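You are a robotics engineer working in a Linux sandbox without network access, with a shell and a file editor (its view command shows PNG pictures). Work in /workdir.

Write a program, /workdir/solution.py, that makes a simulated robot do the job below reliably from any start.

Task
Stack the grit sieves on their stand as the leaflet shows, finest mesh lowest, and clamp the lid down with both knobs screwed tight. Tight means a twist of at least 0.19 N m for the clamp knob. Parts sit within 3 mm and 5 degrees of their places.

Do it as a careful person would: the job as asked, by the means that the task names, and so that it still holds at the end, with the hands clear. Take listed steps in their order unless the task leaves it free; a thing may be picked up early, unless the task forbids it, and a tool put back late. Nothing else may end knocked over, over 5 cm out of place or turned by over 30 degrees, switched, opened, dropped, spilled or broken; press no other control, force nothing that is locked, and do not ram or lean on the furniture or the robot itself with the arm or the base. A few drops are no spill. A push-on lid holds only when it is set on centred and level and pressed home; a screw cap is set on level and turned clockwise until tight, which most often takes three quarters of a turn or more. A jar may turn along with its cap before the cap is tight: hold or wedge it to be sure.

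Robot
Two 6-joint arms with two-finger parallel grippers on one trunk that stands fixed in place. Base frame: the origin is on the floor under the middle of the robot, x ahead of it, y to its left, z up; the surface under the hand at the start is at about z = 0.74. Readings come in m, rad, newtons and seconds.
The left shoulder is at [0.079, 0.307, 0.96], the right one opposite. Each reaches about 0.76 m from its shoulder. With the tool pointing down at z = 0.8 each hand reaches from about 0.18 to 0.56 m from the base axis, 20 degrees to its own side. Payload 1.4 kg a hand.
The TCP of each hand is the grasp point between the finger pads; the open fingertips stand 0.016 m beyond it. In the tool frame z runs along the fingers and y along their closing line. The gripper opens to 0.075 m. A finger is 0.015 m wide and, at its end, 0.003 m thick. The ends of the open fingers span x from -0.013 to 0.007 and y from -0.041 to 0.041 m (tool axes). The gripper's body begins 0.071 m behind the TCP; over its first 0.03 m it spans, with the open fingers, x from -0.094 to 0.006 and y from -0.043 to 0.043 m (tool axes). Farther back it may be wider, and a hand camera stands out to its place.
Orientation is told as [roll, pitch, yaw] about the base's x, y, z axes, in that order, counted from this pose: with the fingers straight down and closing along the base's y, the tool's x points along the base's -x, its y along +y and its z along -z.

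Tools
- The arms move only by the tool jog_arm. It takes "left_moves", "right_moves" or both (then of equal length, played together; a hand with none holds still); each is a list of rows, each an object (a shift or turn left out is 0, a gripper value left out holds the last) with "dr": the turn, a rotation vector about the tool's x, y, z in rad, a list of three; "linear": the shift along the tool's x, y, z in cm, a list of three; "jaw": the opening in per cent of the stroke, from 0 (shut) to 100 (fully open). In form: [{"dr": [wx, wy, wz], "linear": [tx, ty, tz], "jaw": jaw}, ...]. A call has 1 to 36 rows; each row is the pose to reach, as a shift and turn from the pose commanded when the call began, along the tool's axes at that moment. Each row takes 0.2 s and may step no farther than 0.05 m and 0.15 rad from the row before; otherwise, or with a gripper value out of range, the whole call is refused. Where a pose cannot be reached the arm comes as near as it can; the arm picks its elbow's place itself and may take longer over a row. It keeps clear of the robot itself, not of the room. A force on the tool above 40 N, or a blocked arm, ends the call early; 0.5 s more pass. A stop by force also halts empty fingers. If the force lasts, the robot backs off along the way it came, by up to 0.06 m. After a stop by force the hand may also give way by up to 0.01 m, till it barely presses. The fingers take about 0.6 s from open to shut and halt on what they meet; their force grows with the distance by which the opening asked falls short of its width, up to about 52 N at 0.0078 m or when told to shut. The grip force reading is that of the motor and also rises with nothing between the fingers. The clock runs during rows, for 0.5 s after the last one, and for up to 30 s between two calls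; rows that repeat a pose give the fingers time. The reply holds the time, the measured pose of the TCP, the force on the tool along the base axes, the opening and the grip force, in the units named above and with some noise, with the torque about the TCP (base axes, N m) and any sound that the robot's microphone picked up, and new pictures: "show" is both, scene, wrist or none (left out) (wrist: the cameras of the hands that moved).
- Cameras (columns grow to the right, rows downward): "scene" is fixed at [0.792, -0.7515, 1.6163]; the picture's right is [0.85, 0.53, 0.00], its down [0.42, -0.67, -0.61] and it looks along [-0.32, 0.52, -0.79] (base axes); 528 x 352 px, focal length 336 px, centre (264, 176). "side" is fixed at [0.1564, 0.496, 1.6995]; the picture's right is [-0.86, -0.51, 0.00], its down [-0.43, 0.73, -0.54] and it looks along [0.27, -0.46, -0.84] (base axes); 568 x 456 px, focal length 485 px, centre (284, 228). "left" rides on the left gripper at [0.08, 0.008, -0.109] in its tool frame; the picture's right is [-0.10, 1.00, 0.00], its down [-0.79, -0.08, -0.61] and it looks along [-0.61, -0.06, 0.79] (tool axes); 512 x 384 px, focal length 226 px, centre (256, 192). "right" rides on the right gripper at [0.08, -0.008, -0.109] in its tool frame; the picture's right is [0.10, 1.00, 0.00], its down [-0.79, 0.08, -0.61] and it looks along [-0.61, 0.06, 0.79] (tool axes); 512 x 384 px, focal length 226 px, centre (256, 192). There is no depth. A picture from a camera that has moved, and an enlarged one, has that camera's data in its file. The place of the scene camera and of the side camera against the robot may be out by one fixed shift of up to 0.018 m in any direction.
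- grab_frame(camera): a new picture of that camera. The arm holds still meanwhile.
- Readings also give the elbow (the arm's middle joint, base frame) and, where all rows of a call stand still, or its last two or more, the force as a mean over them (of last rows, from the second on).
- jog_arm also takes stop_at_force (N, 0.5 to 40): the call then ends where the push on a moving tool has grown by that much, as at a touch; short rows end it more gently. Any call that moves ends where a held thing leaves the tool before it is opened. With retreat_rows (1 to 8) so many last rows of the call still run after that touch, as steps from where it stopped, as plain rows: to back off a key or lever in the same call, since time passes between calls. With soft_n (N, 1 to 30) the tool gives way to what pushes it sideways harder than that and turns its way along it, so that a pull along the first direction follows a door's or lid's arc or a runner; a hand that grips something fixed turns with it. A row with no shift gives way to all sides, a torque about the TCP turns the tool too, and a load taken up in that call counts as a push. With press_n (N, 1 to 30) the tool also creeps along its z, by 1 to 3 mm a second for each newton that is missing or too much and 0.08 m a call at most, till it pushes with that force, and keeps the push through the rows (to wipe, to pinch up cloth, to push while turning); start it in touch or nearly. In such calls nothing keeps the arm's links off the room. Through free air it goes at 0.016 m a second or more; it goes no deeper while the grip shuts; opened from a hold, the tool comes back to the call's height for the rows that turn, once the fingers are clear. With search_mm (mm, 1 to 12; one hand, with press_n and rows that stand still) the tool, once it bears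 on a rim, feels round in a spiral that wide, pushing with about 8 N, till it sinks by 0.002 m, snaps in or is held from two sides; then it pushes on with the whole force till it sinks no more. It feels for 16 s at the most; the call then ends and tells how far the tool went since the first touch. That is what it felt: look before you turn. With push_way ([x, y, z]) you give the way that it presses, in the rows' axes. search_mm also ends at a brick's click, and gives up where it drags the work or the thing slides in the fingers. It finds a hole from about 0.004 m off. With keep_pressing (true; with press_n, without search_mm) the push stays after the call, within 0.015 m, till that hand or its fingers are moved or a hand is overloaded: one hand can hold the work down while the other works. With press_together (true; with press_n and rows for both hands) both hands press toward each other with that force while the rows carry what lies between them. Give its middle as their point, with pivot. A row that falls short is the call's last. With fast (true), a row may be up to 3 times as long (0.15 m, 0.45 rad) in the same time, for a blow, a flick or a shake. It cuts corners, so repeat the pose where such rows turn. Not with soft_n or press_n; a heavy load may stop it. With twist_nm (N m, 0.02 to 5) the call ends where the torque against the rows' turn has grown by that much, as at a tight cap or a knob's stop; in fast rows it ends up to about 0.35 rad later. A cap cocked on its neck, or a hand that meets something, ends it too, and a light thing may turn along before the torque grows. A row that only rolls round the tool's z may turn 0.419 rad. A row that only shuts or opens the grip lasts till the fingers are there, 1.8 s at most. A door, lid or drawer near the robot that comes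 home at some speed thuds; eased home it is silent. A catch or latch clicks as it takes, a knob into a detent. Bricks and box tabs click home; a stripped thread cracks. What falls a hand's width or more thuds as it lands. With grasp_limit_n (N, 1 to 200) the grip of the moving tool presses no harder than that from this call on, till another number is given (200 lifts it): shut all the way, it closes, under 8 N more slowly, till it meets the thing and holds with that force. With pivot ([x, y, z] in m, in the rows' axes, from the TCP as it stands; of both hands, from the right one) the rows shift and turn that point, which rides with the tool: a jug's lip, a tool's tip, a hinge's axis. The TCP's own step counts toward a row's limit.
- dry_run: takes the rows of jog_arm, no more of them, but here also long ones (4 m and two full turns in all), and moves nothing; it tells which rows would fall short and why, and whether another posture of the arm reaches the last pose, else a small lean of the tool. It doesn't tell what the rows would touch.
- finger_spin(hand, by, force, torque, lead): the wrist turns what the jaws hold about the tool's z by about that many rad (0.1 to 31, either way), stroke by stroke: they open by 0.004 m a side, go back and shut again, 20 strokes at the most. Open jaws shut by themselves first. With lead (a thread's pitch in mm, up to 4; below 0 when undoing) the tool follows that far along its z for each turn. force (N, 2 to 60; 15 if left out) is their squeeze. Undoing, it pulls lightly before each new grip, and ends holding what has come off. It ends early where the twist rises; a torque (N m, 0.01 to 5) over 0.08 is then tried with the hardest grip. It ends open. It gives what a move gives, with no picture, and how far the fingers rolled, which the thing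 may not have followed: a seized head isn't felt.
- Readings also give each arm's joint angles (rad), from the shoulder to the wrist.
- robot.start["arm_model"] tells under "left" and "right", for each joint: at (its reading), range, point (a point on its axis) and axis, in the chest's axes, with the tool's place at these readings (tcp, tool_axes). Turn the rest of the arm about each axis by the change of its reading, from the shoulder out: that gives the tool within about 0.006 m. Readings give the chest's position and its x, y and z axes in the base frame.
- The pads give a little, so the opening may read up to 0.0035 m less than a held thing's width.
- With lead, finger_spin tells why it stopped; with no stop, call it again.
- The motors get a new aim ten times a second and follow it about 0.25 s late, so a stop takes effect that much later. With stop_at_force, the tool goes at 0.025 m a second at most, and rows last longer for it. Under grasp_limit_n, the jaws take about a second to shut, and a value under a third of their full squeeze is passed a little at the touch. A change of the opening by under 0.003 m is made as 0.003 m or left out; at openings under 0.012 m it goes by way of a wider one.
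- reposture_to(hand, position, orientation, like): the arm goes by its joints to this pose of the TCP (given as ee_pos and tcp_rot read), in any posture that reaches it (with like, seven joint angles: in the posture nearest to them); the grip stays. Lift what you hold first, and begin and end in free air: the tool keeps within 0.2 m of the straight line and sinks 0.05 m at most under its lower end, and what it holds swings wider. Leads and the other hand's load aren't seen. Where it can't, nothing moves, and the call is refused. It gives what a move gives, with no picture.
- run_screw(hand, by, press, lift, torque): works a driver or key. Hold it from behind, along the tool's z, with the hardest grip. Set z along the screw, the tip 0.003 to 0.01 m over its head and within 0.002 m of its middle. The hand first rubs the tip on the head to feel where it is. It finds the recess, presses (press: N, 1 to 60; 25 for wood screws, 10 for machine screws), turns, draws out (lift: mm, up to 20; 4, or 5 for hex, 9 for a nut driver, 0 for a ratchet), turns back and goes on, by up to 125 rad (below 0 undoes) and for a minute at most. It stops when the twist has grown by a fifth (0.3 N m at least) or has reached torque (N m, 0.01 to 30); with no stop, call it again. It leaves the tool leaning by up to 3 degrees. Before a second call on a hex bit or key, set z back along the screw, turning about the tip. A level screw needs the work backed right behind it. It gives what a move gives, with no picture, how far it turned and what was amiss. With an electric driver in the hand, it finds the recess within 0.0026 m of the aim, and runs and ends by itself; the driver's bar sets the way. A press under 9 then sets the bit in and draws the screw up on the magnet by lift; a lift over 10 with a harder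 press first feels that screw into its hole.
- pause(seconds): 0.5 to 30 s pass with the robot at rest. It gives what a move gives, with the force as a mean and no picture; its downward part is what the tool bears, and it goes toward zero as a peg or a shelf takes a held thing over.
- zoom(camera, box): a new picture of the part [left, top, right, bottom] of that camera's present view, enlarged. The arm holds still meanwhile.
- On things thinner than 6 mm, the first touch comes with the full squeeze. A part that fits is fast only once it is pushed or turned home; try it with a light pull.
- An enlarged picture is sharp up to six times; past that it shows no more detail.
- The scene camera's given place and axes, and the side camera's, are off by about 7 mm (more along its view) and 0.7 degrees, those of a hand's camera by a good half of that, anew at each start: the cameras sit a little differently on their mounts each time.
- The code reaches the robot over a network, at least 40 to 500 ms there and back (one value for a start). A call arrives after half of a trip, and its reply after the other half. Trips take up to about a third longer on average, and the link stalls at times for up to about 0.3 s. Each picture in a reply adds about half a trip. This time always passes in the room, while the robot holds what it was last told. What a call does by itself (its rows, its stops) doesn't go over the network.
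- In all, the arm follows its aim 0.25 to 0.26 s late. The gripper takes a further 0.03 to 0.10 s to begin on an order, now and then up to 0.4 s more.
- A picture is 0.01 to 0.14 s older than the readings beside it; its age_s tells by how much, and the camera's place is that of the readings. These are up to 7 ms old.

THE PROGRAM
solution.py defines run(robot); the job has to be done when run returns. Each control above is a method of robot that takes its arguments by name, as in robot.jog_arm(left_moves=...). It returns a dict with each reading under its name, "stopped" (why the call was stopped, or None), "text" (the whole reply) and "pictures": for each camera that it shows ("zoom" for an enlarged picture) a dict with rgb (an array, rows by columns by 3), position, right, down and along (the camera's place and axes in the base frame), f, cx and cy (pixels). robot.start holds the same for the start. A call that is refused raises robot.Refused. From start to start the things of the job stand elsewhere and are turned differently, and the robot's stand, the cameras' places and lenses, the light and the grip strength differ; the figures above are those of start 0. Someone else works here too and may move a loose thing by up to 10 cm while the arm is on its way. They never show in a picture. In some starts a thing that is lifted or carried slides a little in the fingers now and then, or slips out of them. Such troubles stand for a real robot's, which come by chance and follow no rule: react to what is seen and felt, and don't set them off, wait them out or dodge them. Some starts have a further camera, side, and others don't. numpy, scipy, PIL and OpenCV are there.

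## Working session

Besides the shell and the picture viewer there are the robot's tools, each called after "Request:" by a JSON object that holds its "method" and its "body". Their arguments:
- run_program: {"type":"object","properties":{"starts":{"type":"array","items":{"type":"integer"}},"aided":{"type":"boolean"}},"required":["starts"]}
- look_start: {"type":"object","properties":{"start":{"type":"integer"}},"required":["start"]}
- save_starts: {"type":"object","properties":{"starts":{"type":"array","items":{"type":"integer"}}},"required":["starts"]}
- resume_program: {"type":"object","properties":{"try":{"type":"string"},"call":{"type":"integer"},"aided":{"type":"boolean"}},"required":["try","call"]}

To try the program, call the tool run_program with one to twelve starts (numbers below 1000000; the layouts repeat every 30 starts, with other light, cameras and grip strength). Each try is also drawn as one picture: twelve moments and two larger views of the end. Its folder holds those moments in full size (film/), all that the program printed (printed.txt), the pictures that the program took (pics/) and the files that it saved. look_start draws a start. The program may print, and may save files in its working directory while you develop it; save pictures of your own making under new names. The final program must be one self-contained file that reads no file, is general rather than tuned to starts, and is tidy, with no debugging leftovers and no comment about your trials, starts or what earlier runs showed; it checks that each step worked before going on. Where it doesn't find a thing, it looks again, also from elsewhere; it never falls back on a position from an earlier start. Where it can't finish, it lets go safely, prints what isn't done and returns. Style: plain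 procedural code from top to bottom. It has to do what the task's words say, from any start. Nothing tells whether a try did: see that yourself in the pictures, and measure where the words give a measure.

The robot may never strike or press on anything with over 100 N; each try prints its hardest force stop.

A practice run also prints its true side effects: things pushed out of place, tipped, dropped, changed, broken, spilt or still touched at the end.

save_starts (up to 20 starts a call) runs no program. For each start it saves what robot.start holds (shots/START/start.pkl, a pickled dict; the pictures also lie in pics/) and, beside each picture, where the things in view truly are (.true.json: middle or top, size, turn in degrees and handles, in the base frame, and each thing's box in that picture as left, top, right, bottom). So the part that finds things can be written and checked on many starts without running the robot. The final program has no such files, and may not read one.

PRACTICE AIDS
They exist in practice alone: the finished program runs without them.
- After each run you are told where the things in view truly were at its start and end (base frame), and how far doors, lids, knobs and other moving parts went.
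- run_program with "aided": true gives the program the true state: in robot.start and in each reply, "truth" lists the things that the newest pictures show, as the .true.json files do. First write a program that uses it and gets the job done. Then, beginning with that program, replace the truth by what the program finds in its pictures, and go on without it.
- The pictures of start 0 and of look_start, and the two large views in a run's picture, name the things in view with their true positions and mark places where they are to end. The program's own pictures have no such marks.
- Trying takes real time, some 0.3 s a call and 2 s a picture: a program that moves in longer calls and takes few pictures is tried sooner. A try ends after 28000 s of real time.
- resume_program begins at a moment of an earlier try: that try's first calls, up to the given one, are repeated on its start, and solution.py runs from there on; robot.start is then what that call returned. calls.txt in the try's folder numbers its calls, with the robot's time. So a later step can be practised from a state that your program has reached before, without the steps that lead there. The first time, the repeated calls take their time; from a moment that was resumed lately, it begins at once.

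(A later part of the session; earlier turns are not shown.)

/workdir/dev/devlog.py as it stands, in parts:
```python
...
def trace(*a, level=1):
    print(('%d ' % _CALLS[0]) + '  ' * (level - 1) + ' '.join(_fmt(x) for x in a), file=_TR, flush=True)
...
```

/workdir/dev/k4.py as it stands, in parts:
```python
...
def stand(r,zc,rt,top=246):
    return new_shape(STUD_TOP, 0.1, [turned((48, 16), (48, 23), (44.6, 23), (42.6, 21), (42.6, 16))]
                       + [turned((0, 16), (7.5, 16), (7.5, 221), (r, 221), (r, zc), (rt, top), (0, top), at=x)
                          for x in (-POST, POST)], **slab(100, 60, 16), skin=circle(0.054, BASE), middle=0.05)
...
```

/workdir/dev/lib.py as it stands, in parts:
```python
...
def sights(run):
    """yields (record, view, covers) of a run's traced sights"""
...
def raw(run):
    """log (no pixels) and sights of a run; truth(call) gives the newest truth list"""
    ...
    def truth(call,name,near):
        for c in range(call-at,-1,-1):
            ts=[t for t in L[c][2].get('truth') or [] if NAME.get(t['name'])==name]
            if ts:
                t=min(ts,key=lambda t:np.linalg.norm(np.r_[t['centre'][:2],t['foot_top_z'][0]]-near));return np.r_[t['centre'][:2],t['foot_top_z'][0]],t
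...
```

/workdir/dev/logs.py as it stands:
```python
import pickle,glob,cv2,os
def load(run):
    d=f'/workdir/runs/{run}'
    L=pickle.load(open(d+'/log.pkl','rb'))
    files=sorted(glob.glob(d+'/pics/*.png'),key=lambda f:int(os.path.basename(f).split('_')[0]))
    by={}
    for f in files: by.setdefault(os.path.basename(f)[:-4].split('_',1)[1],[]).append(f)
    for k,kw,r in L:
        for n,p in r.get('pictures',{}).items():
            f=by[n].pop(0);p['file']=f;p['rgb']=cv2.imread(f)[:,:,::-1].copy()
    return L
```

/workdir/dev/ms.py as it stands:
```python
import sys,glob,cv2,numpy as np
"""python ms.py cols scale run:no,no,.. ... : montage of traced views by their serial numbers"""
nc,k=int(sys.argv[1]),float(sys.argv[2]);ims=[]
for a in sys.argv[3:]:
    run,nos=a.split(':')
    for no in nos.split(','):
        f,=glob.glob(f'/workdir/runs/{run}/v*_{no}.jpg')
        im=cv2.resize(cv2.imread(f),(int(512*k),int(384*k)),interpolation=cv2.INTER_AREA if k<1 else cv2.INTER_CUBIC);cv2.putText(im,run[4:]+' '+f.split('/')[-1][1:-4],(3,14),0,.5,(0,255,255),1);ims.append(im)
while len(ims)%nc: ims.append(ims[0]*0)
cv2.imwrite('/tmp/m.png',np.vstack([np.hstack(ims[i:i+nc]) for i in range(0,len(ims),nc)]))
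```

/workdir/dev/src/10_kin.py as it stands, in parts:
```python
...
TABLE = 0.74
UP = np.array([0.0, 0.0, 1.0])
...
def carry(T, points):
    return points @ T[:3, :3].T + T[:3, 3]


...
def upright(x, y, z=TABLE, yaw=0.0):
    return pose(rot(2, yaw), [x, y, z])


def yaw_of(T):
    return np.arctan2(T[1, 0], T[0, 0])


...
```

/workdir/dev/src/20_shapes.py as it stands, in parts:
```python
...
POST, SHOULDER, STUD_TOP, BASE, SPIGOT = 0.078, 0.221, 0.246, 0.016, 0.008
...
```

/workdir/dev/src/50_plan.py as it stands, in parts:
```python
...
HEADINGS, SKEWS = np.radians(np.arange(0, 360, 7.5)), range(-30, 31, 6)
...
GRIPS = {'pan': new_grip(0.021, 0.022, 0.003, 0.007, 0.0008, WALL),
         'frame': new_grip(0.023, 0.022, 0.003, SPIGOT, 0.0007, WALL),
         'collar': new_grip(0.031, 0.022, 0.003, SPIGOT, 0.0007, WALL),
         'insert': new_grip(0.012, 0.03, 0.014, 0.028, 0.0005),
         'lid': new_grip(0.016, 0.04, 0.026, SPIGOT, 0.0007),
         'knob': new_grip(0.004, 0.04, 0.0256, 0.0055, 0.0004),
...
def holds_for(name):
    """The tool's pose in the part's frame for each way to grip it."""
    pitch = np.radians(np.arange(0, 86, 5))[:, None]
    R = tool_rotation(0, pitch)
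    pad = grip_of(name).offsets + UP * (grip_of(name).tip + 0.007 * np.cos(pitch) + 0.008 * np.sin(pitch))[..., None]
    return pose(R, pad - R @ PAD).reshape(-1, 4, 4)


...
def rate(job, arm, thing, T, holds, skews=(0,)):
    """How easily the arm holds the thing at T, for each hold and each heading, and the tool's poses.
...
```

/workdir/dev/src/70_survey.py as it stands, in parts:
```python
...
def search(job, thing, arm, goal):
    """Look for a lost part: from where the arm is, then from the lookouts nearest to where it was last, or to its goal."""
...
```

View /tmp/m.png

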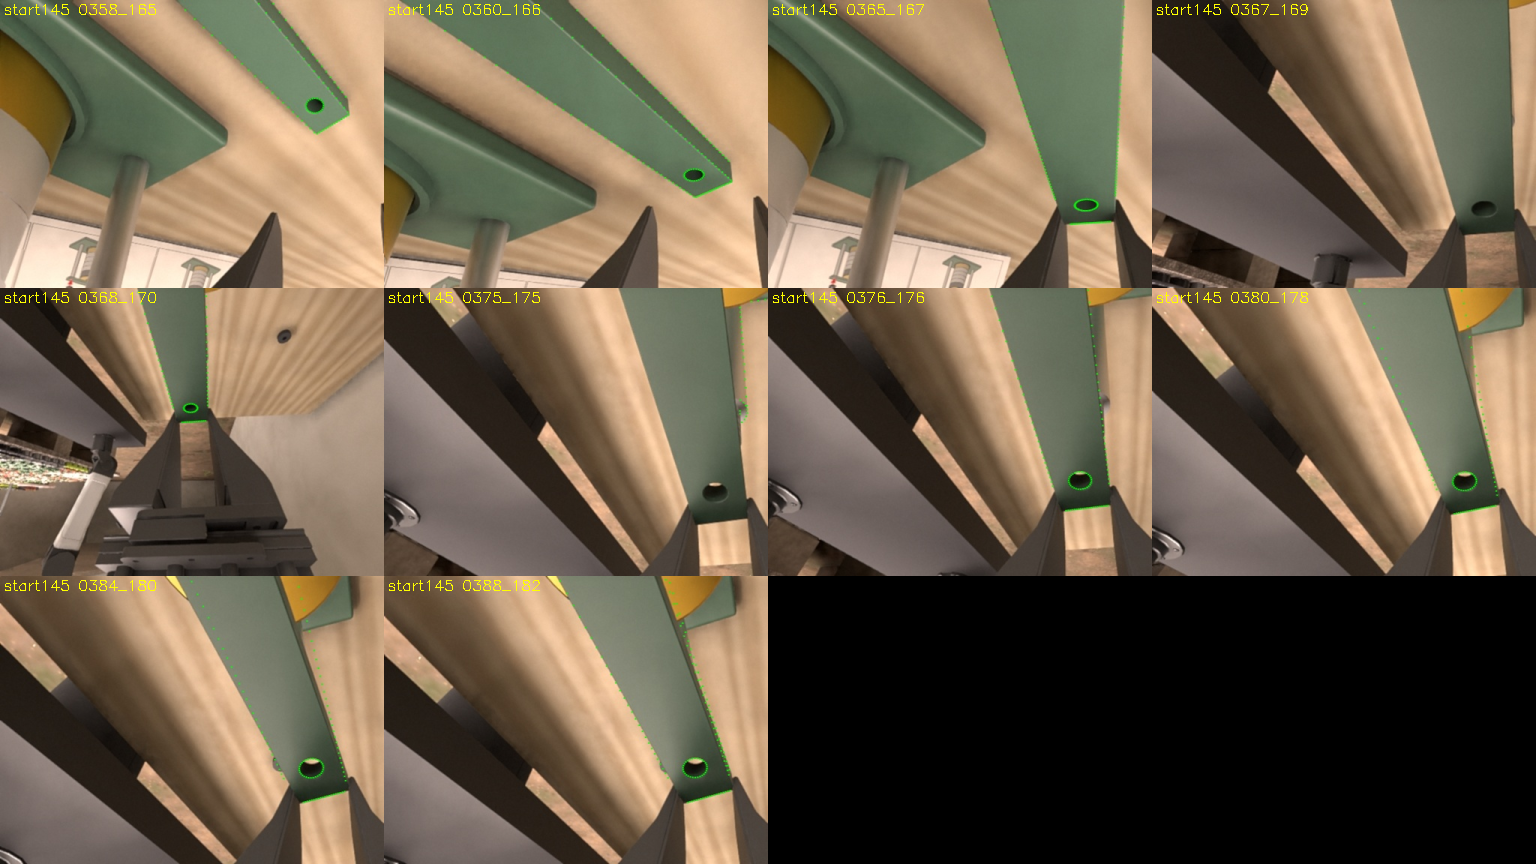

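```bash
cd /workdir/dev; export OMP_NUM_THREADS=1; cat truth.py | head -20; sed -n 172,191p src/10_kin.py; grep -n "def new_spot" -A10 src/40_find.py; for f in ../runs/0{20,21,22,26,33}*/trace.txt; do awk -v f=$(basename $(dirname $f)) '/plan /{on=0} /plan bar/{on=1; printf "\n%s %s st%s e%s,%s p%s %s:", f,$4,$6,$8,$9,$11,$13; n=0} on&&/width/{n=1;last=0} on&&n&&n<4&&/see bar/&&$1!=last{printf " %s %s t%s", $9,$10,$13; n++; last=$1} on&&/aside None/{printf " NOASIDE"} on&&/ down /{printf " D"} on&&/DROPPED/{printf " DROP"}' $f; done | awk '{split($6,a,"[][:]"); if (a[2]>0.005||a[2]<-0.06||/NOASIDE/) print}'
```

```text
import json,glob
def layout(n):
    seen={}
    for f in sorted(glob.glob(f'/workdir/shots/{n}/pics/*.true.json')):
        d=json.load(open(f))
        d=d if isinstance(d,list) else d.get('things',d)
        for t in d: seen[(t['name'],tuple(t['centre']))]=t
    return list(seen.values())
if __name__=='__main__':
    for n in range(20):
        L=layout(n)
        print(n,len([t for t in L if any(k in t['name'] for k in('sieve','insert','clamp','catch pan','collar'))]),[t['name'][0] for t in L if 'insert' in t['name']],[(t['centre'][:2],t['yaw']) for t in L if t['name']=='sieve stand'],[(t['centre'],t['size'],t['yaw']) for t in L if 'leaflet' in t['name']])
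def picture_pose(picture):
    return pose(Rotation.from_matrix(np.array([picture['right'], picture['down'], picture['along']]).T).as_matrix(),
                picture['position'])


def new_arm(start, hand, side):
    """`lens` is the hand camera as it is given, `eye` its measured pose on the tool, `hold` the tool's pose on a held part."""
    tool, picture = read_pose(start, hand), start['pictures'][hand]
    lens = Record(T=inv(tool) @ picture_pose(picture), f=picture['f'], centre=np.array([picture['cx'], picture['cy']]),
                  size=2 * np.array([picture['cx'], picture['cy']]))
    return Record(hand=hand, side=side, q=joints(side, inv(mount(side)) @ tool), error=USUAL_ERROR, play=0.0,
                  lens=lens, eye=lens.T, width=STROKE, parked=False, part=None, hold=None)


def reading_pose(arm, q):
    return mount(arm.side) @ links(arm.side, q)[3]


def note_angles(arm, q):
    arm.play, arm.q = np.clip(arm.play - (q[0] - arm.q[0]), -PLAY, PLAY), q
124:def new_spot(name, T):
125-    return Record(name=name, T=T, z=T[2, 3], lost=False, seated=name in ('stand', 'leaflet'))
126-
127-
128-def on_table(T):
129-    return T[2, 3] < TABLE + 0.008 and tilt_of(T) < 0.07
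130-
131-
132-def facing(thing, T, heading):
133-    """The pose T with its x axis toward the heading: a round thing may be turned freely, the bar end for end."""
134-    if shape_of(thing.name).round:awk: cmd. line:1: (FILENAME=- FNR=2) fatal: invalid regexp: invalid character class name: /[][:]/
```

```bash
cd /workdir/dev; export OMP_NUM_THREADS=1; cat > b4.py <<'E'
import sys,glob,re
"""bar grips: hold offset, slide and tilt after the take"""
for f in sorted(sum([glob.glob(f'/workdir/runs/{r}*/trace.txt') for r in sys.argv[1:]],[])):
    for part in open(f).read().split(' plan ')[1:]:
        if not part.startswith('bar'): continue
        w=part.split();off=float(w[10][1:]);line=f"{f.split('/')[-2]} {w[1][0]} st{w[3]} e{w[5]},{w[6]} p{w[8]} {off}:"
        after=part.split(' width ')[1:] or ['']
        seen={}
        for c,d,t in re.findall(r'\n(\d+)   see bar sc .*? d \[(.*?)\] tilt (\S+)',after[0]): seen.setdefault(c,(sum(float(x)**2 for x in d.split())**.5,t))
        line+=''.join(' %.0f/%s'%v for v in list(seen.values())[:3])+' D'*part.count(' down ')+' NOASIDE'*part.count('aside None')+' DROP'*part.count('DROPPED')
        if off>.005 or off<-.06 or 'NOASIDE' in line: print(line)
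E
python b4.py 020 021 022 026 029 033; ls ../shots | tr '\n' ' '
```

```text
020_start0 r st0 e0.694,0.579 p40.0 0.012: 2/1.5 1/1.2 0/0.2 D D
020_start12 r st0 e0.668,0.573 p40.0 -0.068: 2/0.6 2/0.2 1/0.3 D D
020_start15 l st1 e0.627,0.657 p40.0 -0.068: 1/0.2 1/1.1 0/0.1 D
020_start15 l st0 e0.558,0.461 p80.0 -0.069: 2/2.4 1/1.6 1/1.0 D D
020_start2 r st1 e0.353,0.673 p40.0 -0.068: 2/1.0 0/0.5 1/0.4 D
020_start8 r st0 e0.595,0.543 p40.0 -0.093: 2/0.7 2/0.1 0/0.3 D D
020_start9 r st1 e0.696,0.656 p40.0 -0.068: 3/1.5 0/0.8 0/0.2 D
021_start33 r st0 e0.658,0.655 p40.0 -0.068: 2/0.7 1/0.7 0/0.3 D D
021_start42 r st0 e0.668,0.544 p40.0 -0.068: 2/0.2 3/0.7 0/0.5 D D
021_start43 l st0 e0.424,0.313 p45.0 0.012: 2/0.7 0/0.4 0/0.1 D D
021_start44 r st0 e0.695,0.708 p30.0 0.033: 0/0.6 1/0.3 0/0.1 D D D D D
021_start45 l st1 e0.627,0.7 p40.0 -0.068: 1/0.8 0/1.1 0/0.4 D
021_start45 l st0 e0.558,0.461 p80.0 -0.069: 2/2.6 1/1.0 0/0.8 D D D D D D
021_start47 r st0 e0.375,0.351 p45.0 -0.093: 2/1.0 1/1.1 0/0.2 D D
022_start63 r st0 e0.557,0.578 p35.0 -0.093:
022_start63 r st0 e0.655,0.655 p40.0 -0.068:
022_start70 l st0 e0.598,0.713 p30.0 0.033: 1/0.6
022_start70 l st0 e0.625,0.615 p20.0 -0.091: 5/1.9
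022_start73 l st0 e0.203,0.302 p45.0 0.012: 1/1.1
026_start122 r st1 e0.444,0.673 p40.0 -0.068: 5/1.2 1/0.6 1/0.3 D
026_start122 l st1 e0.176,0.573 p50.0 -0.094:
026_start129 r st1 e0.696,0.666 p40.0 -0.068: 4/1.0 0/0.6 2/0.1 D
026_start138 l st1 e0.714,0.71 p35.0 -0.068:
026_start138 l st1 e0.713,0.71 p35.0 -0.068: 5/7.1 1/0.3 0/0.0 D
033_start144 l st0 e0.478,0.25 p45.0 0.012: 2/0.2 0/0.9 0/0.0 D D
033_start145 l st0 e0.32,0.288 p30.0 0.078: 11/1.0 13/7.5 8/5.4 NOASIDE NOASIDE NOASIDE DROP
033_start148 l st0 e0.54,0.434 p55.0 -0.094: 0/1.5 2/0.5 2/0.2 D D D D D D D D
033_start149 l st0 e0.5,0.299 p45.0 0.012: 3/0.9 4/1.9 0/0.2 D D
033_start150 r st0 e0.694,0.569 p40.0 0.012: 3/1.9 1/0.7 0/1.0 D D
033_start152 r st1 e0.368,0.673 p40.0 -0.068: 6/1.0 0/0.5 1/0.9 D
0 1 10 11 12 13 14 15 16 17 18 19 2 3 4 5 6 7 8 9 
```

```bash
cd /workdir/dev; export OMP_NUM_THREADS=1; awk '/plan /{on=0} /plan bar/{on=1} on' ../runs/033_start148/trace.txt | grep -E "plan|aside|see stand|miss|rock|down|NOT" | cut -c1-110; cat > b5.py <<'E'
from lib import *
def trace(*a,**k):
    if a[0]=='plan': print('   ',*[('%.2f'%x if isinstance(x,float) else x) for x in a[2:]])
def bar_job(run):
    c=[int(l.split()[0]) for l in open(f'/workdir/runs/{run}/trace.txt') if ' plan bar' in l]
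    return c and pickle.load(open(f'/workdir/runs/{run}/job{c[0]:04d}.pkl','rb'))
if __name__=='__main__':
    job=bar_job(sys.argv[1]);bar=[t for t in job.things if t.name=='bar'][0];holds=holds_for('bar')
    goal=upright(*job.stand.T[:2,3],TABLE+SHOULDER,yaw_of(job.stand.T));n=len(GRIPS['bar'].offsets)
    for arm in job.arms:
        for tag,T,sk in(('pick',bar.T,SKEWS),('pick0',bar.T,(0,)),('goal',goal,(0,))):
            e=rate(job,arm,bar,T,holds,sk)[0].max(1).reshape(-1,n).T
            if e.max()>-9:
                print(arm.hand,tag)
                for o,row in zip(GRIPS['bar'].offsets,e):
                    if row.max()>-9: print('%4d'%(1000*o[0]),' '.join('%3d'%(100*x) if x>-9 else '  .' for x in row))
E
python b5.py 033_start145
```

```text
468 plan bar right stops 1 ease 0.835 0.842 pitch 30.0 off [-0.027 0] to [0.507 -0.087 0.961]
489 down [0.5 0.7 0.2] tilt 0.171
493 plan bar left stops 0 ease 0.655 0.644 pitch 60.0 off [-0.049 0] to [0.508 -0.088 0.961]
504 aside [-0 -0 -0]
509   see stand sc 0.47 sh 0.20 d [2.6 -2.2 0.3] tilt 0.2 sd [0.4 0.3 0.1] v0509_191.jpg
514 aside [-0 -0 -0]
519   see stand sc 0.47 sh 0.19 d [3.6 -1.9 1.3] tilt 0.3 sd [0.4 0.2 0.1] v0519_194.jpg
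522 miss [-5.5 -1.2 15.7] tilt 0.906 yaw -2.8
526 miss [0.4 -1.2 4.0] tilt 1.7 yaw 0.229
530 miss [-0.8 0 -0.8] tilt 0.24 yaw -0.216
532 miss [0.6 -0.2 0.1] tilt 0.34 yaw 0.0154
533 rock [1.2 -3.3 7.7]
536 down [2.0 2.8 7.1] tilt 1.6
538 aside [-0 -0 -0]
542   see stand sc 0.43 sh 0.21 d [3.4 -1.9 1.1] tilt 0.2 sd [0.4 0.3 0.1] v0542_205.jpg
545 miss [1.3 -5.3 10.4] tilt 0.368 yaw 0.329
548 miss [-0.2 0.2 -0.5] tilt 0.27 yaw 0.236
549 rock [0.3 -2.1 7.5]
552 down [0.1 1.8 7.8] tilt 2.2
554 aside [-0 -0 -0]
558   see stand sc 0.45 sh 0.22 d [4.3 -1.9 0.7] tilt 0.2 sd [0.4 0.3 0.1] v0558_212.jpg
561 miss [-1.7 -2.0 8.5] tilt 0.61 yaw 0.194
564 miss [0.4 0.3 1.0] tilt 0.168 yaw 0.233
565 rock [0.5 -3.4 8.4]
568 down [1.5 -1.4 8.0] tilt 1.5
570 aside [-0 -0 0]
575   see stand sc 0.46 sh 0.23 d [5.2 -2.0 0.3] tilt 0.3 sd [0.4 0.3 0.1] v0575_219.jpg
578 miss [2.0 0.2 10.9] tilt 0.16 yaw 0.447
582 miss [0.3 0 -0.1] tilt 0.185 yaw 0.0753
583 rock [0.1 -3.3 7.6]
586 down [-0.2 0.9 8.6] tilt 2.4
588 aside [-0 -0 -0]
593   see stand sc 0.45 sh 0.22 d [6.0 -1.7 0.4] tilt 0.3 sd [0.4 0.3 0.1] v0593_226.jpg
596 miss [-1.3 2.7 11.3] tilt 0.492 yaw 0.471
601 miss [-1.2 0.3 0.5] tilt 0.21 yaw 0.225
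606 miss [0.4 -0.5 0.4] tilt 0.239 yaw -0.191
607 rock [0.7 -2.8 7.9]
610 down [0.3 0.3 7.9] tilt 2.2
612 aside [-0 -0 -0]
617   see stand sc 0.44 sh 0.21 d [6.3 -1.4 0.6] tilt 0.2 sd [0.4 0.3 0.1] v0617_235.jpg
620 miss [0.7 -7.1 9.5] tilt 0.882 yaw 1.0
624 miss [0.4 0 -0.1] tilt 0.257 yaw 0.0296
625 rock [-0.9 -1.8 8.0]
628 down [-0.3 1.9 8.0] tilt 2.2
634 down [3.2 -4.7 2.4] tilt 0.768
637 plan bar left stops 0 ease 0.54 0.434 pitch 55.0 off [-0.094 0] to [0.508 -0.088 0.961]
647 aside [-0 -0 -0]
651   see stand sc 0.43 sh 0.27 d [5.6 -2.1 0.3] tilt 0.3 sd [0.4 0.7 0.2] v0651_251.jpg
654 miss [3.9 -4.4 15.8] tilt 0.48 yaw 1.7
658 miss [-0.9 1.8 2.3] tilt 0.222 yaw -0.824
663 miss [-0.5 4.7 -1.9] tilt 0.264 yaw -0.222
668 miss [0.9 -2.7 1.4] tilt 0.634 yaw -1.3
671 miss [0.1 5.8 -0] tilt 0.495 yaw 0.26
675 miss [-0.3 0.5 -2.1] tilt 0.0911 yaw -0.0735
676 rock [1.0 -2.4 7.7]
678 down [-0.6 4.3 7.8] tilt 1.8
680 aside [-0 -0 0.02]
684   see stand sc 0.48 sh 0.25 d [7.3 -1.8 1.1] tilt 0.3 sd [0.4 0.5 0.1] v0684_266.jpg
686 miss [-1.9 3.5 8.5] tilt 1.3 yaw 0.673
690 miss [0.8 0.6 0.9] tilt 0.324 yaw -0.132
694 miss [0.4 -13.4 0.5] tilt 0.157 yaw -0.264
696 miss [-0.1 0.5 -2.1] tilt 0.164 yaw -1.0
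697 rock [0.2 -3.0 7.6]
699 down [-0.4 -0.3 5.8] tilt 0.838
701 aside [-0 -0 0.02]
705   see stand sc 0.50 sh 0.25 d [3.0 -1.3 0.7] tilt 0.1 sd [0.4 0.6 0.1] v0705_277.jpg
707 miss [0.7 -0.8 5.7] tilt 1.1 yaw 0.206
711 miss [0.1 -0.3 -1.6] tilt 0.135 yaw 0.332
712 rock [1.3 -4.1 6.6]
714 down [-0 -2.6 5.9] tilt 1.6
716 aside [-0 -0 0.02]
720   see stand sc 0.49 sh 0.25 d [3.5 -1.6 0.8] tilt 0.2 sd [0.4 0.6 0.2] v0720_284.jpg
722 miss [-0.3 0.1 7.2] tilt 0.807 yaw 0.193
726 miss [-0.1 -0.2 1.3] tilt 0.33 yaw -0.299
727 rock [-1.3 -3.3 5.5]
729 down [-1.7 4.6 4.9] tilt 1.7
731 aside [-0 -0 0.02]
735   see stand sc 0.51 sh 0.25 d [4.0 -1.4 1.4] tilt 0.2 sd [0.4 0.5 0.1] v0735_291.jpg
737 miss [1.7 -5.9 9.7] tilt 0.272 yaw 0.154
741 miss [0.4 -0.5 1.1] tilt 0.118 yaw -1.3
745 miss [-0.6 -0.3 -1.0] tilt 0.599 yaw -0.393
746 rock [0.3 -3.6 6.5]
748 down [-2.7 -0.9 6.3] tilt 0.783
750 aside [-0 -0 0.02]
754   see stand sc 0.51 sh 0.25 d [1.3 -1.5 0.8] tilt 0.1 sd [0.4 0.6 0.2] v0754_300.jpg
756 miss [-1.3 5.2 6.6] tilt 0.801 yaw 0.647
759 miss [-0 -0.1 0.6] tilt 0.211 yaw 0.303
760 rock [1.0 -4.5 7.7]
762 down [-0.2 -3.9 8.2] tilt 1.9
764 aside [-0 -0 0.02]
768   see stand sc 0.48 sh 0.25 d [1.8 -1.3 1.3] tilt 0.1 sd [0.4 0.6 0.2] v0768_307.jpg
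770 miss [1.0 -5.4 9.0] tilt 0.602 yaw 0.0775
774 miss [1.6 -0 2.1] tilt 0.307 yaw 0.166
778 miss [0 0 -0.1] tilt 0.261 yaw -0.0869
779 rock [1.0 -3.3 5.8]
781 down [0.9 -3.2 5.5] tilt 1.4
787 down [3.7 0.5 1.1] tilt 0.522
810 plan bar left stops 0 ease 0.331 0.452 pitch 60.0 off [-0.009 0] to [0.508 -0.088 0.961]
821 aside [-0 0.01 -0]
826   see stand sc 0.45 sh 0.20 d [3.7 -1.8 0.7] tilt 0.3 sd [0.8 0.6 0.1] v0826_326.jpg
830 miss [-0.2 -0.2 14.8] tilt 0.65 yaw 0.564
835 miss [0.1 0 -0] tilt 0.151 yaw 0.0817
838 down [0.8 0.3 -4.1] tilt 0.424
841 down [1.8 -0 1.0] tilt 0.141
left pick
 -85  40  40  62  63  61  56  52  29  -8   .   .   .   .   .   .   .   .   .
 -60 -24 -10  22  41  69  67  65  58  49   9 -33   .   .   .   .   .   .   .
 -40   .   .   .  26  42  73  71  69  62  41 -24   .   .   .   .   .   .   .
 -20   .   .   .   .  11  51  73  75  73  52 -13   .   .   .   .   .   .   .
   0  22   .   .   .   .   0  53  66  65  55 -10   .   .   .   .   .   .   .
  20  68  29   .   .   .   .  -3  42  50  48 -15   .   .   .   .   .   .   .
  40  76  50  21   .   .   . -27  12  30  27 -33   .   .   .   .   .   .   .
  60  71  69  47  15   1 -30 -40   5  15  14 -38   .   .   .   .   .   .   .
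  85  64  62  60  58  42  42  31  18  17   7 -45   .   .   .   .   .   .   .
left pick0
 -85  10  25  62  63  61  56  23 -12   .   .   .   .   .   .   .   .   .   .
 -60   .   .  22  41  69  67  65  42   4   .   .   .   .   .   .   .   .   .
 -40   .   .   .  26  36  73  71  69  51  12   .   .   .   .   .   .   .   .
 -20   .   .   .   .   8  33  64  75  73  52 -13   .   .   .   .   .   .   .
   0  12   .   .   .   .   .  29  50  65  55 -10   .   .   .   .   .   .   .
  20  41  28   .   .   .   .   .  21  30  48 -15   .   .   .   .   .   .   .
  40  76  43  21   .   .   .   .   .  -7  -6   .   .   .   .   .   .   .   .
  60  71  69  47  15   .   .   .   .   .   .   .   .   .   .   .   .   .   .
  85  64  62  60  58  21   3   .   .   .   .   .   .   .   .   .   .   .   .
left goal
 -20   .   .   .   .   .  -7   .   .   .   .   .   .   .   .   .   .   .   .
   0   .   .   .  -2   1   3   4   3   0  -5 -14   .   .   .   .   .   .   .
  20   .   .   .  -5   2   7  12  14  15  13   9   0 -13   .   .   .   .   .
  40   .   .   .  -8   1  10  18  25  19 -14   .   .   .   .   .   .   .   .
  60   .   .   . -14   0  12  23  34 -21   .   .   .   .   .   .   .   .   .
  85   .   .   . -23  -4  12  28  43  -3   .   .   .   .   .   .   .   .   .
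right pick
 -85   .   .   .   . -25   6   6   4   2   0 -25   .   .   .   .   .   .   .
 -60   .   .   .   . -13  -2  22  22  21  19 -17   .   .   .   .   .   .   .
 -40   .   .   .   .  17  23  24  38  36  35 -11   .   .   .   .   .   .   .
 -20   .   .   .   .   .  52  52  53  52  50  -5   .   .   .   .   .   .   .
   0   .   .   .   .   .  -2  63  65  64  56  -3   .   .   .   .   .   .   .
  20   .   .   .   .   .   .   8  65  67  47  -8   .   .   .   .   .   .   .
  40   .   .   .   .   .   .   .  14  61  37 -27   .   .   .   .   .   .   .
  60   .   .   .   .   .   .   .   .  17  31 -33   .   .   .   .   .   .   .
  85   .   .   .   .   .   .   .   .   .   1 -41   .   .   .   .   .   .   .
right pick0
 -85   .   .   .   .   . -13   6   4   2   0 -25   .   .   .   .   .   .   .
 -60   .   .   .   .   .   .   .  20  21  19 -17   .   .   .   .   .   .   .
 -40   .   .   .   .   .   .   .   .  24  35 -11   .   .   .   .   .   .   .
 -20   .   .   .   .   .   8   .   .  -1  29  -5   .   .   .   .   .   .   .
   0   .   .   .   .   .   .  19   .   .   4  -3   .   .   .   .   .   .   .
  20   .   .   .   .   .   .   .  25   1  -5  -8   .   .   .   .   .   .   .
  40   .   .   .   .   .   .   . -15  33   0   .   .   .   .   .   .   .   .
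  60   .   .   .   .   .   .   .   . -12 -15   .   .   .   .   .   .   .   .
right goal
 -85   .   .   .   .   .   .   .   .   0  50  48  46  43  41  39  37  35  33
 -60   .   .   .   .   .   .   .   .   .  19  58  56  54  53  51  50  49  45
 -40   .   .   .   .   .   .   .   .   .   .  44  68  66  60  55  36  15   0
 -20   .   .   .   .   .   .   .   .   .   .  10  66  46  18  -7   .   .   .
   0   .   .   .   .   .   .   .   .   .   .   .  35  52  17   .   .   .   .
  20   .   .   .   .   .   .   .   .   .   .   .   .  17  10 -15   .   .   .
```

```bash
cd /workdir/dev; export OMP_NUM_THREADS=1; cat > b6.py <<'E'
from lib import *
import re
"""bar line-ups: error of the believed bar-to-stand pose (ahead, aside, up, yaw), last look before each lowering"""
rows=[]
for d in sorted(sum([glob.glob(f'/workdir/runs/{r}*') for r in sys.argv[1:]],[])):
    if not os.path.exists(d+'/sights.pkl'): continue
    run=d.split('/')[-1];L,S,truth=raw(run);on=False;last=None
    for l in open(d+'/trace.txt'):
        w=l.split()
        if w[1:2]==['plan']: on=w[2]=='bar';tag=on and f'{w[3][0]} p{w[10]} {w[12][1:]}'
        if on and w[1]=='miss': last=int(w[0])
        if on and w[1]=='down' and last:
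            bs=[s for s in S if s.call==last and s.name=='bar' and s.fit];b=bs[-1] if bs[-1].fit.score>bs[0].fit.score+.06 else bs[0]
            s=[s for s in S if s.call<=last and s.name=='stand'][-1]
            (pb,tb),(ps,ts)=truth(last,'bar',b.T[:3,3]),truth(last,'stand',s.T[:3,3])
            x=s.fit.world[:3,0]*np.sign(s.fit.world[:3,0]@b.camera[:3,2]);R=np.array([x,np.cross(UP,x),UP])
            bel=b.fit.world[:3,3]-carry(s.fit.world,UP*SHOULDER);tru=np.array(tb['centre'])-UP*.006-ps-UP*SHOULDER
            wrap=lambda a:(a+90)%180-90
            yb=wrap(np.degrees(yaw_of(b.fit.world)-yaw_of(s.fit.world)));yt=wrap(tb['yaw']-ts['yaw'])
            z=float(re.search(r'\[.* (\S+)\]',l)[1])
            print(run,tag,last,'no',s.no,b.no,'true',np.round(1000*R@tru,1)[:2],yt,'err',np.round(1000*R@(bel-tru),1),'%.1f'%(yb-yt),'moved',np.round(1000*R@(b.camera-s.camera)[:3,3]).astype(int),'ok' if z<3 else 'FAIL');last=None
E
python b6.py 033 029
```

```text
029_start28 l p60.0 -0.049 393 no 188 195 true [-2.  -1.9] 0.0 err [ 1.8  1.7 -1.1] 0.1 moved [ 4  6 -6] ok
033_start140 r p20.0 -0.026 437 no 180 183 true [0. 0.] -1.0 err [-0.3 -0.4  1. ] 0.8 moved [  0 -50 -35] ok
033_start141 l p15.0 -0.005 410 no 176 181 true [ 1. -1.] 0.0 err [-0.6  0.8  0.2] -0.2 moved [ 12  51 -29] ok
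033_start142 r p25.0 -0.027 381 no 195 198 true [0. 0.] 0.0 err [ 0.1  0.3 -0.8] 0.2 moved [  2 -49 -30] ok
033_start143 r p35.0 -0.008 364 no 173 182 true [-0.2  1. ] 0.0 err [ 0.  -0.5  0.8] -0.1 moved [ 19 -49 -10] ok
033_start144 l p45.0 0.012 379 no 193 200 true [0. 0.] 0.0 err [-0.4 -0.4  0.6] 0.2 moved [ 35  32 -10] ok
033_start146 r p15.0 -0.025 352 no 173 176 true [-0.9  1.1] 0.0 err [ 0.8 -0.9 -0.7] 0.0 moved [-10 -59 -32] ok
033_start147 r p40.0 -0.048 348 no 170 175 true [0.3 2.2] 0.0 err [ 0.2 -1.8  1. ] -0.0 moved [ -9 -42 -13] ok
033_start148 l p60.0 -0.049 532 no 194 201 true [0.2 4. ] 3.0 err [ 2.6 -3.4  2.1] -3.0 moved [-2 -1 -8] FAIL
033_start148 l p60.0 -0.049 548 no 205 208 true [-5.8  4.2] 3.0 err [ 3.2 -4.5  2.5] -2.8 moved [-5  2 -9] FAIL
033_start148 l p60.0 -0.049 564 no 212 215 true [-2.7  6.1] 3.0 err [ 2.5 -4.5  2.1] -2.8 moved [ -1   5 -11] FAIL
033_start148 l p60.0 -0.049 582 no 219 222 true [-2.8  4.1] 2.0 err [ 2.9 -4.9  2. ] -1.9 moved [  2   4 -14] FAIL
033_start148 l p60.0 -0.049 606 no 226 231 true [2.2 4.9] 1.0 err [ 3.3 -4.5  2.5] -1.2 moved [  5   9 -11] FAIL
033_start148 l p60.0 -0.049 624 no 235 238 true [-7.8  5.2] 0.0 err [ 2.8 -4.9  3. ] 0.0 moved [ -6   8 -10] FAIL
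033_start148 l p55.0 -0.094 675 no 251 263 true [7.2 1.8] 2.0 err [-7.6 -2.1  2. ] -2.1 moved [  6   0 -20] FAIL
033_start148 l p55.0 -0.094 696 no 266 273 true [2.2 2.9] 2.0 err [-0.1 -2.9  1. ] -3.0 moved [ -9   7 -32] FAIL
033_start148 l p55.0 -0.094 711 no 277 280 true [-2.9  2.1] 3.0 err [ 0.8 -2.2  1.5] -2.7 moved [ -2   4 -29] FAIL
033_start148 l p55.0 -0.094 726 no 284 287 true [0.2 3. ] 4.0 err [ 0.  -1.9  1.4] -4.3 moved [  1   4 -30] FAIL
033_start148 l p55.0 -0.094 745 no 291 296 true [0.1 2. ] 5.0 err [ 0.3 -3.8  1.1] -5.4 moved [ -4  -2 -27] FAIL
033_start148 l p55.0 -0.094 759 no 300 303 true [5.2 3.8] 5.0 err [-0.  -3.4  0.7] -4.7 moved [  6   4 -29] FAIL
033_start148 l p55.0 -0.094 778 no 307 312 true [-5.8  5.2] 5.0 err [ 0.9 -5.7  1. ] -5.1 moved [ -4   1 -29] FAIL
033_start148 l p60.0 -0.009 835 no 326 329 true [ 0. -2.] 0.0 err [ 0.1  2.1 -3. ] 0.1 moved [ 12   4 -16] ok
033_start149 l p45.0 0.012 360 no 175 180 true [0. 0.] 0.0 err [ 0.2  0.2 -0.6] -0.3 moved [26 34 -1] ok
033_start150 r p40.0 0.012 470 no 190 193 true [-2.1  1.1] 0.0 err [ 1.9 -0.9 -0.4] -0.0 moved [ 24 -36 -11] ok
033_start152 l p70.0 -0.049 374 no 180 185 true [-3.  0.] 0.0 err [ 3.  -0.1  0.2] 0.1 moved [ -1  -1 -16] FAIL
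033_start152 l p70.0 -0.049 395 no 189 196 true [-1.  0.] 0.0 err [ 3.3 -0.6  0.4] -0.0 moved [  5   0 -12] ok
033_start152 l p70.0 -0.049 423 no 202 213 true [-1.  0.] 0.0 err [ 3.8 -0.1  1.3] -0.3 moved [ 6 -4 -9] FAIL
033_start152 l p70.0 -0.049 444 no 217 224 true [-4.  1.] 0.0 err [4.  0.6 0.8] 0.2 moved [ -3  -1 -11] ok
```

```bash
cd /workdir/dev; python ms.py 3 1 033_start148:194,201,235,238,291,296 033_start152:180,185 033_start148:329; awk '$1>=493 && $1<=534' ../runs/033_start148/trace.txt | grep "see" | cut -c1-110
```

```text
493   see bar sc 0.82 sh 0.83 d [-0.5 0.6 -0.3] tilt 0.4 sd [0.3 0.1 0.3] v0493_186.jpg
496   see bar sc 0.70 sh 1.00 d [-0.8 -0.7 -0.9] tilt 0.2 sd [0.2 0 0.1] v0496_187.jpg
498   see bar sc 0.71 sh 1.00 d [2.3 -0.8 0.6] tilt 0.3 sd [0.2 0 0] v0498_188.jpg
503   see bar sc 0.64 sh 0.83 d [-0.7 -0.6 1.0] tilt 1.0 sd [0.2 0.3 0] v0503_189.jpg
503   see bar sc 0.84 sh 0.96 d [-4.7 -0.2 -4.3] tilt 2.1 sd [0.4 5.1 0] v0503_190.jpg
509   see stand sc 0.47 sh 0.20 d [2.6 -2.2 0.3] tilt 0.2 sd [0.4 0.3 0.1] v0509_191.jpg
512   see bar sc 0.21 sh 0.90 d [-3.0 -4.3 4.4] tilt 0.8 sd [0.7 0.5 0.1] v0512_192.jpg
512   see bar sc 0.17 sh 0.94 d [0.2 0.9 -6.2] tilt 5.4 sd [0.1 0.5 0.1] v0512_193.jpg
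519   see stand sc 0.47 sh 0.19 d [3.6 -1.9 1.3] tilt 0.3 sd [0.4 0.2 0.1] v0519_194.jpg
522   see bar sc 0.25 sh 0.86 d [-4.2 -4.2 4.3] tilt 0.9 sd [0.4 0.5 0.1] v0522_195.jpg
522   see bar sc 0.11 sh 0.92 d [0.6 -1.0 1.8] tilt 0.7 sd [0.9 0.6 0.1] v0522_196.jpg
526   see bar sc 0.25 sh 0.76 d [-1.3 2.2 3.9] tilt 1.0 sd [0.3 0.9 0.1] v0526_197.jpg
526   see bar sc 0.83 sh 0.80 d [0.1 -1.1 2.9] tilt 1.7 sd [9.9 0.5 0.1] v0526_198.jpg
530   see bar sc 0.81 sh 0.61 d [0 0.1 -0] tilt 0.2 sd [10.0 0.4 2.9] v0530_199.jpg
530   see bar sc 0.79 sh 0.79 d [-0 0.2 -0.2] tilt 0.3 sd [9.6 0.5 0] v0530_200.jpg
532   see bar sc 0.80 sh 0.61 d [0 -0.2 0] tilt 0.3 sd [10.0 0.4 2.9] v0532_201.jpg
532   see bar sc 0.46 sh 0.84 d [0.8 3.1 -2.0] tilt 1.3 sd [1.1 0.4 0] v0532_202.jpg
```

View /tmp/m.png

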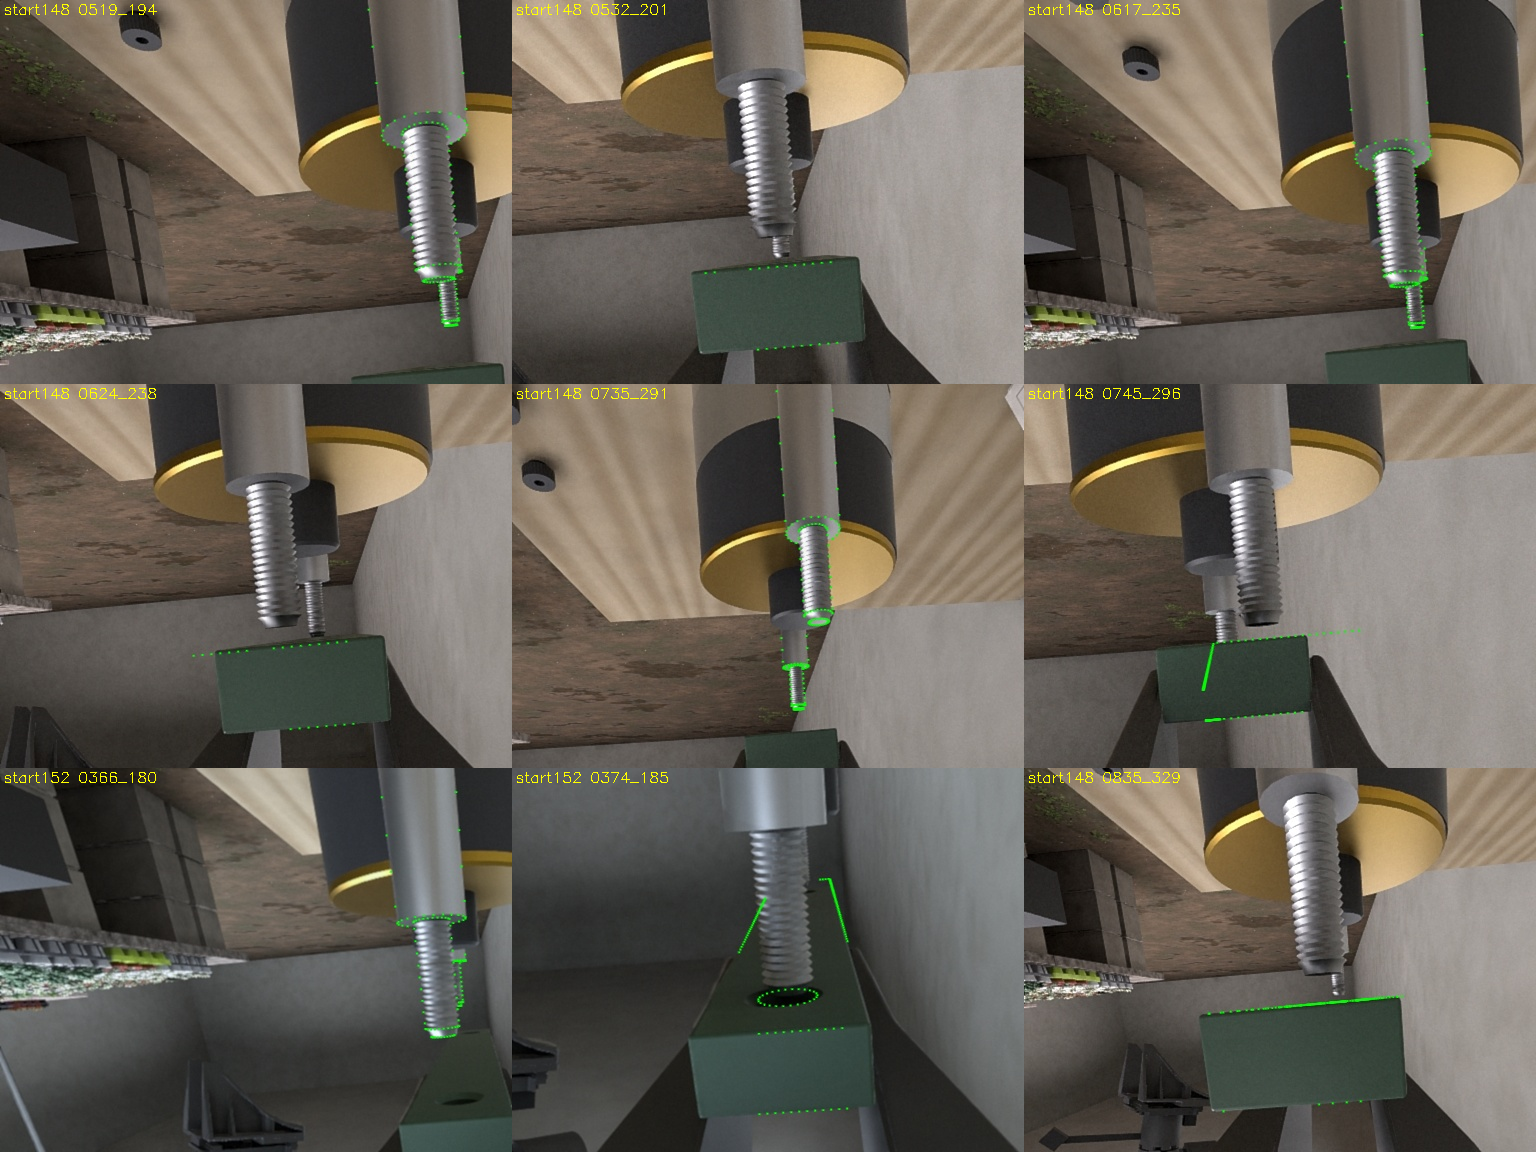

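```bash
cd /workdir/dev; sed -n 1,122p src/40_find.py; grep -n "\.free\|hide_gripper" src/*.py | cut -c1-140
```

```text
# ---------------------------------------------------------------- finding things on the table

# Colour against the table's: log of red over green, of blue over green, and of the brightness.
COLOURS = {'pan': (0.35, -1.7, -0.95), 'frame': (-0.08, 0.16, -0.12), 'collar': (-0.08, 0.15, -1.25), 'lid': (-0.1, 0.18, -0.6),
           'red insert': (0.87, 0.07, -0.8), 'yellow insert': (0.1, -1.0, -0.53), 'green insert': (-0.67, -0.38, -0.8),
           'blue insert': (-0.5, 0.68, -0.66), 'knob': (-0.1, 0.18, -0.7), 'bar': (-0.35, 0.02, -0.33), 'stand': (-0.35, 0.03, -0.48)}
# The heights at which the boldest circle of a round part may lie.
RIMS = {'pan': (0.034, 0.02), 'frame': (0.036, 0.02), 'collar': (0.044, 0.02), 'insert': (0.012,), 'lid': (0.012,), 'knob': (0.015,)}
CELL = 0.002
FLOOR_PLAN = np.dstack(np.meshgrid(np.arange(0.12, 0.9, CELL), np.arange(-0.98, 0.76, CELL), indexing='ij'))


def shape_of(name):
    return SHAPES[name.split()[-1]]


def tint(rgb):
    level = np.log(np.asarray(rgb) + 8)
    return np.stack([level[..., 0] - level[..., 1], level[..., 2] - level[..., 1], level.mean(-1)], -1)


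def colour_gap(colour, name):
    """Distance from the named thing's colour; up to about 1 is a match."""
    usual = np.array(COLOURS[name])
    return np.linalg.norm((colour - usual) / ([0.09, 0.09, 0.45] + [0.45, 0.45, 0.15] * abs(usual)), axis=-1)


def is_wood(colour):
    return (abs(colour[..., 0] - 0.15) < 0.12) & (abs(colour[..., 1] + 0.22) < 0.13)


def colour_miss(view, name, T):
    """The colour gap of a thing at T in the camera's frame, judged against the table around it."""
    shape = shape_of(name)
    skin, around = (tint(sample(view.rgb, pixels(view, carry(T, points))[None])[0])[in_sight(view, carry(T, points), [(shape, T)])]
                    for points in (shape.skin, np.vstack([circle(shape.radius + out, 0) for out in (0.025, 0.06)])))
    around = around[is_wood(around)]
    return colour_gap(np.median(skin, 0) - np.median(around, 0), name) if min(len(skin), len(around)) >= 5 else np.inf


def looks_like(view, name, fit):
    """Whether a fit is the named thing; gloss changes colours, so a close fit makes up for some colour."""
    return fit.score > (0.5 if name == 'knob' else 0.3) and colour_miss(view, name, fit.T) < 1 + 3 * max(fit.score - 0.4, 0)


def from_above(view, camera, height):
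    """The picture laid on a level plane over the table, and where it has data."""
    points = carry(inv(camera), np.dstack([FLOOR_PLAN, np.full(FLOOR_PLAN.shape[:2], TABLE + height)]))
    uv = pixels(view, points)
    return sample(view.rgb, uv), (sample(view.free, uv) > 0.99) & (points[..., 2] > 0.03) & (points[..., 2] < view.f / 450)


def circle_spots(view, camera, height, radius, band):
    """Places where the picture has a level circle of about this radius."""
    rgb, valid = from_above(view, camera, height)
    field = edge_field(*gradients(rgb), view.grain) * ndimage.binary_erosion(valid, iterations=3)[..., None]
    reach = int((radius + 2 * band) / CELL)
    v, u = np.mgrid[-reach:reach + 1, -reach:reach + 1]
    ring = np.exp(-((np.hypot(u, v) * CELL - radius) / band) ** 4) * CELL / (2 * np.pi * radius)
    match = sum(cv2.filter2D(field[..., i], -1, ring * wave(2 * np.arctan2(v, u))) for i, wave in enumerate((np.cos, np.sin)))
    match = cv2.GaussianBlur(match, (0, 0), 1)
    tops = np.argwhere((match == ndimage.maximum_filter(match, reach)) & (match > 0.3))
    return [FLOOR_PLAN[i, j] for i, j in sorted(tops, key=lambda top: -match[tuple(top)])[:12]]


def find_round(view, wanted):
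    """The names and fits of the wanted round things that the picture shows on the table."""
    camera, found = camera_of(view), []
    for names, height, radius, band in (([name for name in wanted if name != 'knob'], 0.024, 0.039, 0.006),
                                        ([name for name in wanted if name == 'knob'], 0.015, 0.0128, 0.003)):
        for x, y in circle_spots(view, camera, height, radius, band) if names else ():
            ray = np.array([x, y, TABLE + height]) - camera[:3, 3]
            guesses = []
            for name in names:
                for rim in RIMS[name.split()[-1]]:
                    at = camera[:3, 3] + ray * (TABLE + rim - camera[2, 3]) / ray[2]
                    guess = inv(camera) @ upright(*at[:2])
                    guesses.append((colour_miss(view, name, guess), name, guess))
            matches = []
            for miss, name, guess in sorted(guesses, key=lambda entry: entry[0])[:4]:
                fit = miss < (1.5 if matches else 3) and locate(view, shape_of(name), guess, 0.004, 0.02, 0.05)
                if fit and fit.share > 0.55 and looks_like(view, name, fit):
                    matches.append((name, fit))
            found += sorted(matches, key=lambda match: 0.15 * colour_miss(view, match[0], match[1].T) - match[1].score)[:1]
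    return found


def find_flat(views, name):
    """The likeliest pose of the bar, the stand or the leaflet, from the colours of the table in all the pictures."""
    votes = seen = np.zeros(FLOOR_PLAN.shape[:2])
    for view in views:
        rgb, valid = from_above(view, camera_of(view), 0.0 if name == 'leaflet' else 0.013)
        colour = tint(rgb)
        wood = valid & is_wood(colour)
        if wood.sum() > 500:
            colour -= np.median(colour[wood], 0)
            like = colour[..., 1] - colour[..., 0] > 0.13 if name == 'leaflet' else colour_gap(colour, name) < 1
            votes, seen = votes + (like & valid), seen + valid
    share, rest = (cv2.resize(np.float32(count / (seen + 0.3)), None, fx=0.5, fy=0.5, interpolation=cv2.INTER_AREA)
                   for count in (votes, seen - votes))
    half, yaws = {'bar': ((0.012, 0.095), range(0, 180, 3)), 'stand': ((0.06, 0.1), range(0, 180, 3)),
                  'leaflet': ((0.05, 0.21), range(-30, 31, 2))}[name]
    reach = int((half[1] + 0.04) / (2 * CELL))
    x, y = np.mgrid[-reach:reach + 1, -reach:reach + 1] * 2 * CELL
    best = []
    for yaw in np.radians(yaws):
        out = np.maximum(abs(x * np.cos(yaw) + y * np.sin(yaw)) - half[0], abs(y * np.cos(yaw) - x * np.sin(yaw)) - half[1])
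        inside, border = out < 0, (out >= 0) & (out < 0.016) & ((x * np.cos(yaw) + y * np.sin(yaw) < 0) | (name != 'leaflet'))
        match = np.prod([cv2.filter2D(image, -1, mask / mask.sum(), borderType=cv2.BORDER_CONSTANT)
                         for image, mask in ((share, inside), (rest, border))], 0)
        i, j = np.unravel_index(match.argmax(), match.shape)
        best.append((match[i, j], *(FLOOR_PLAN[2 * i, 2 * j] + CELL / 2), yaw))
    match, x, y, yaw = max(best)
    trace('flat', name, match, level=2)  #dev
    if match < 0.15:
        return None
    return upright(x, y, TABLE, yaw) @ (upright(0.052, 0, 0) if name == 'leaflet' else upright(0, 0, 0, np.pi / 2))


# ---------------------------------------------------------------- the map, and the arms' errors
src/30_vision.py:96:def hide_gripper(view, tool, opening):
src/30_vision.py:106:        cv2.fillConvexPoly(view.free, cv2.convexHull(np.round(uv).astype(np.int32)), 0)
src/30_vision.py:111:    keep = (points[:, 2] > 0.03) & (sample(view.free, pixels(view, points)[None])[0] > 0.99)
src/30_vision.py:139:    found = sample(cv2.GaussianBlur(view.field * view.free[..., None], (0, 0), blur) * (2.5 * blur), pixels(view, point
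src/40_find.py:52:    return sample(view.rgb, uv), (sample(view.free, uv) > 0.99) & (points[..., 2] > 0.03) & (points[..., 2] < view.f / 450
src/60_move.py:108:    hide_gripper(view, inv(shot.arm.eye), shot.opening)
src/80_handle.py:76:    hide_gripper(view, inv(arm.eye), arm.width)
```

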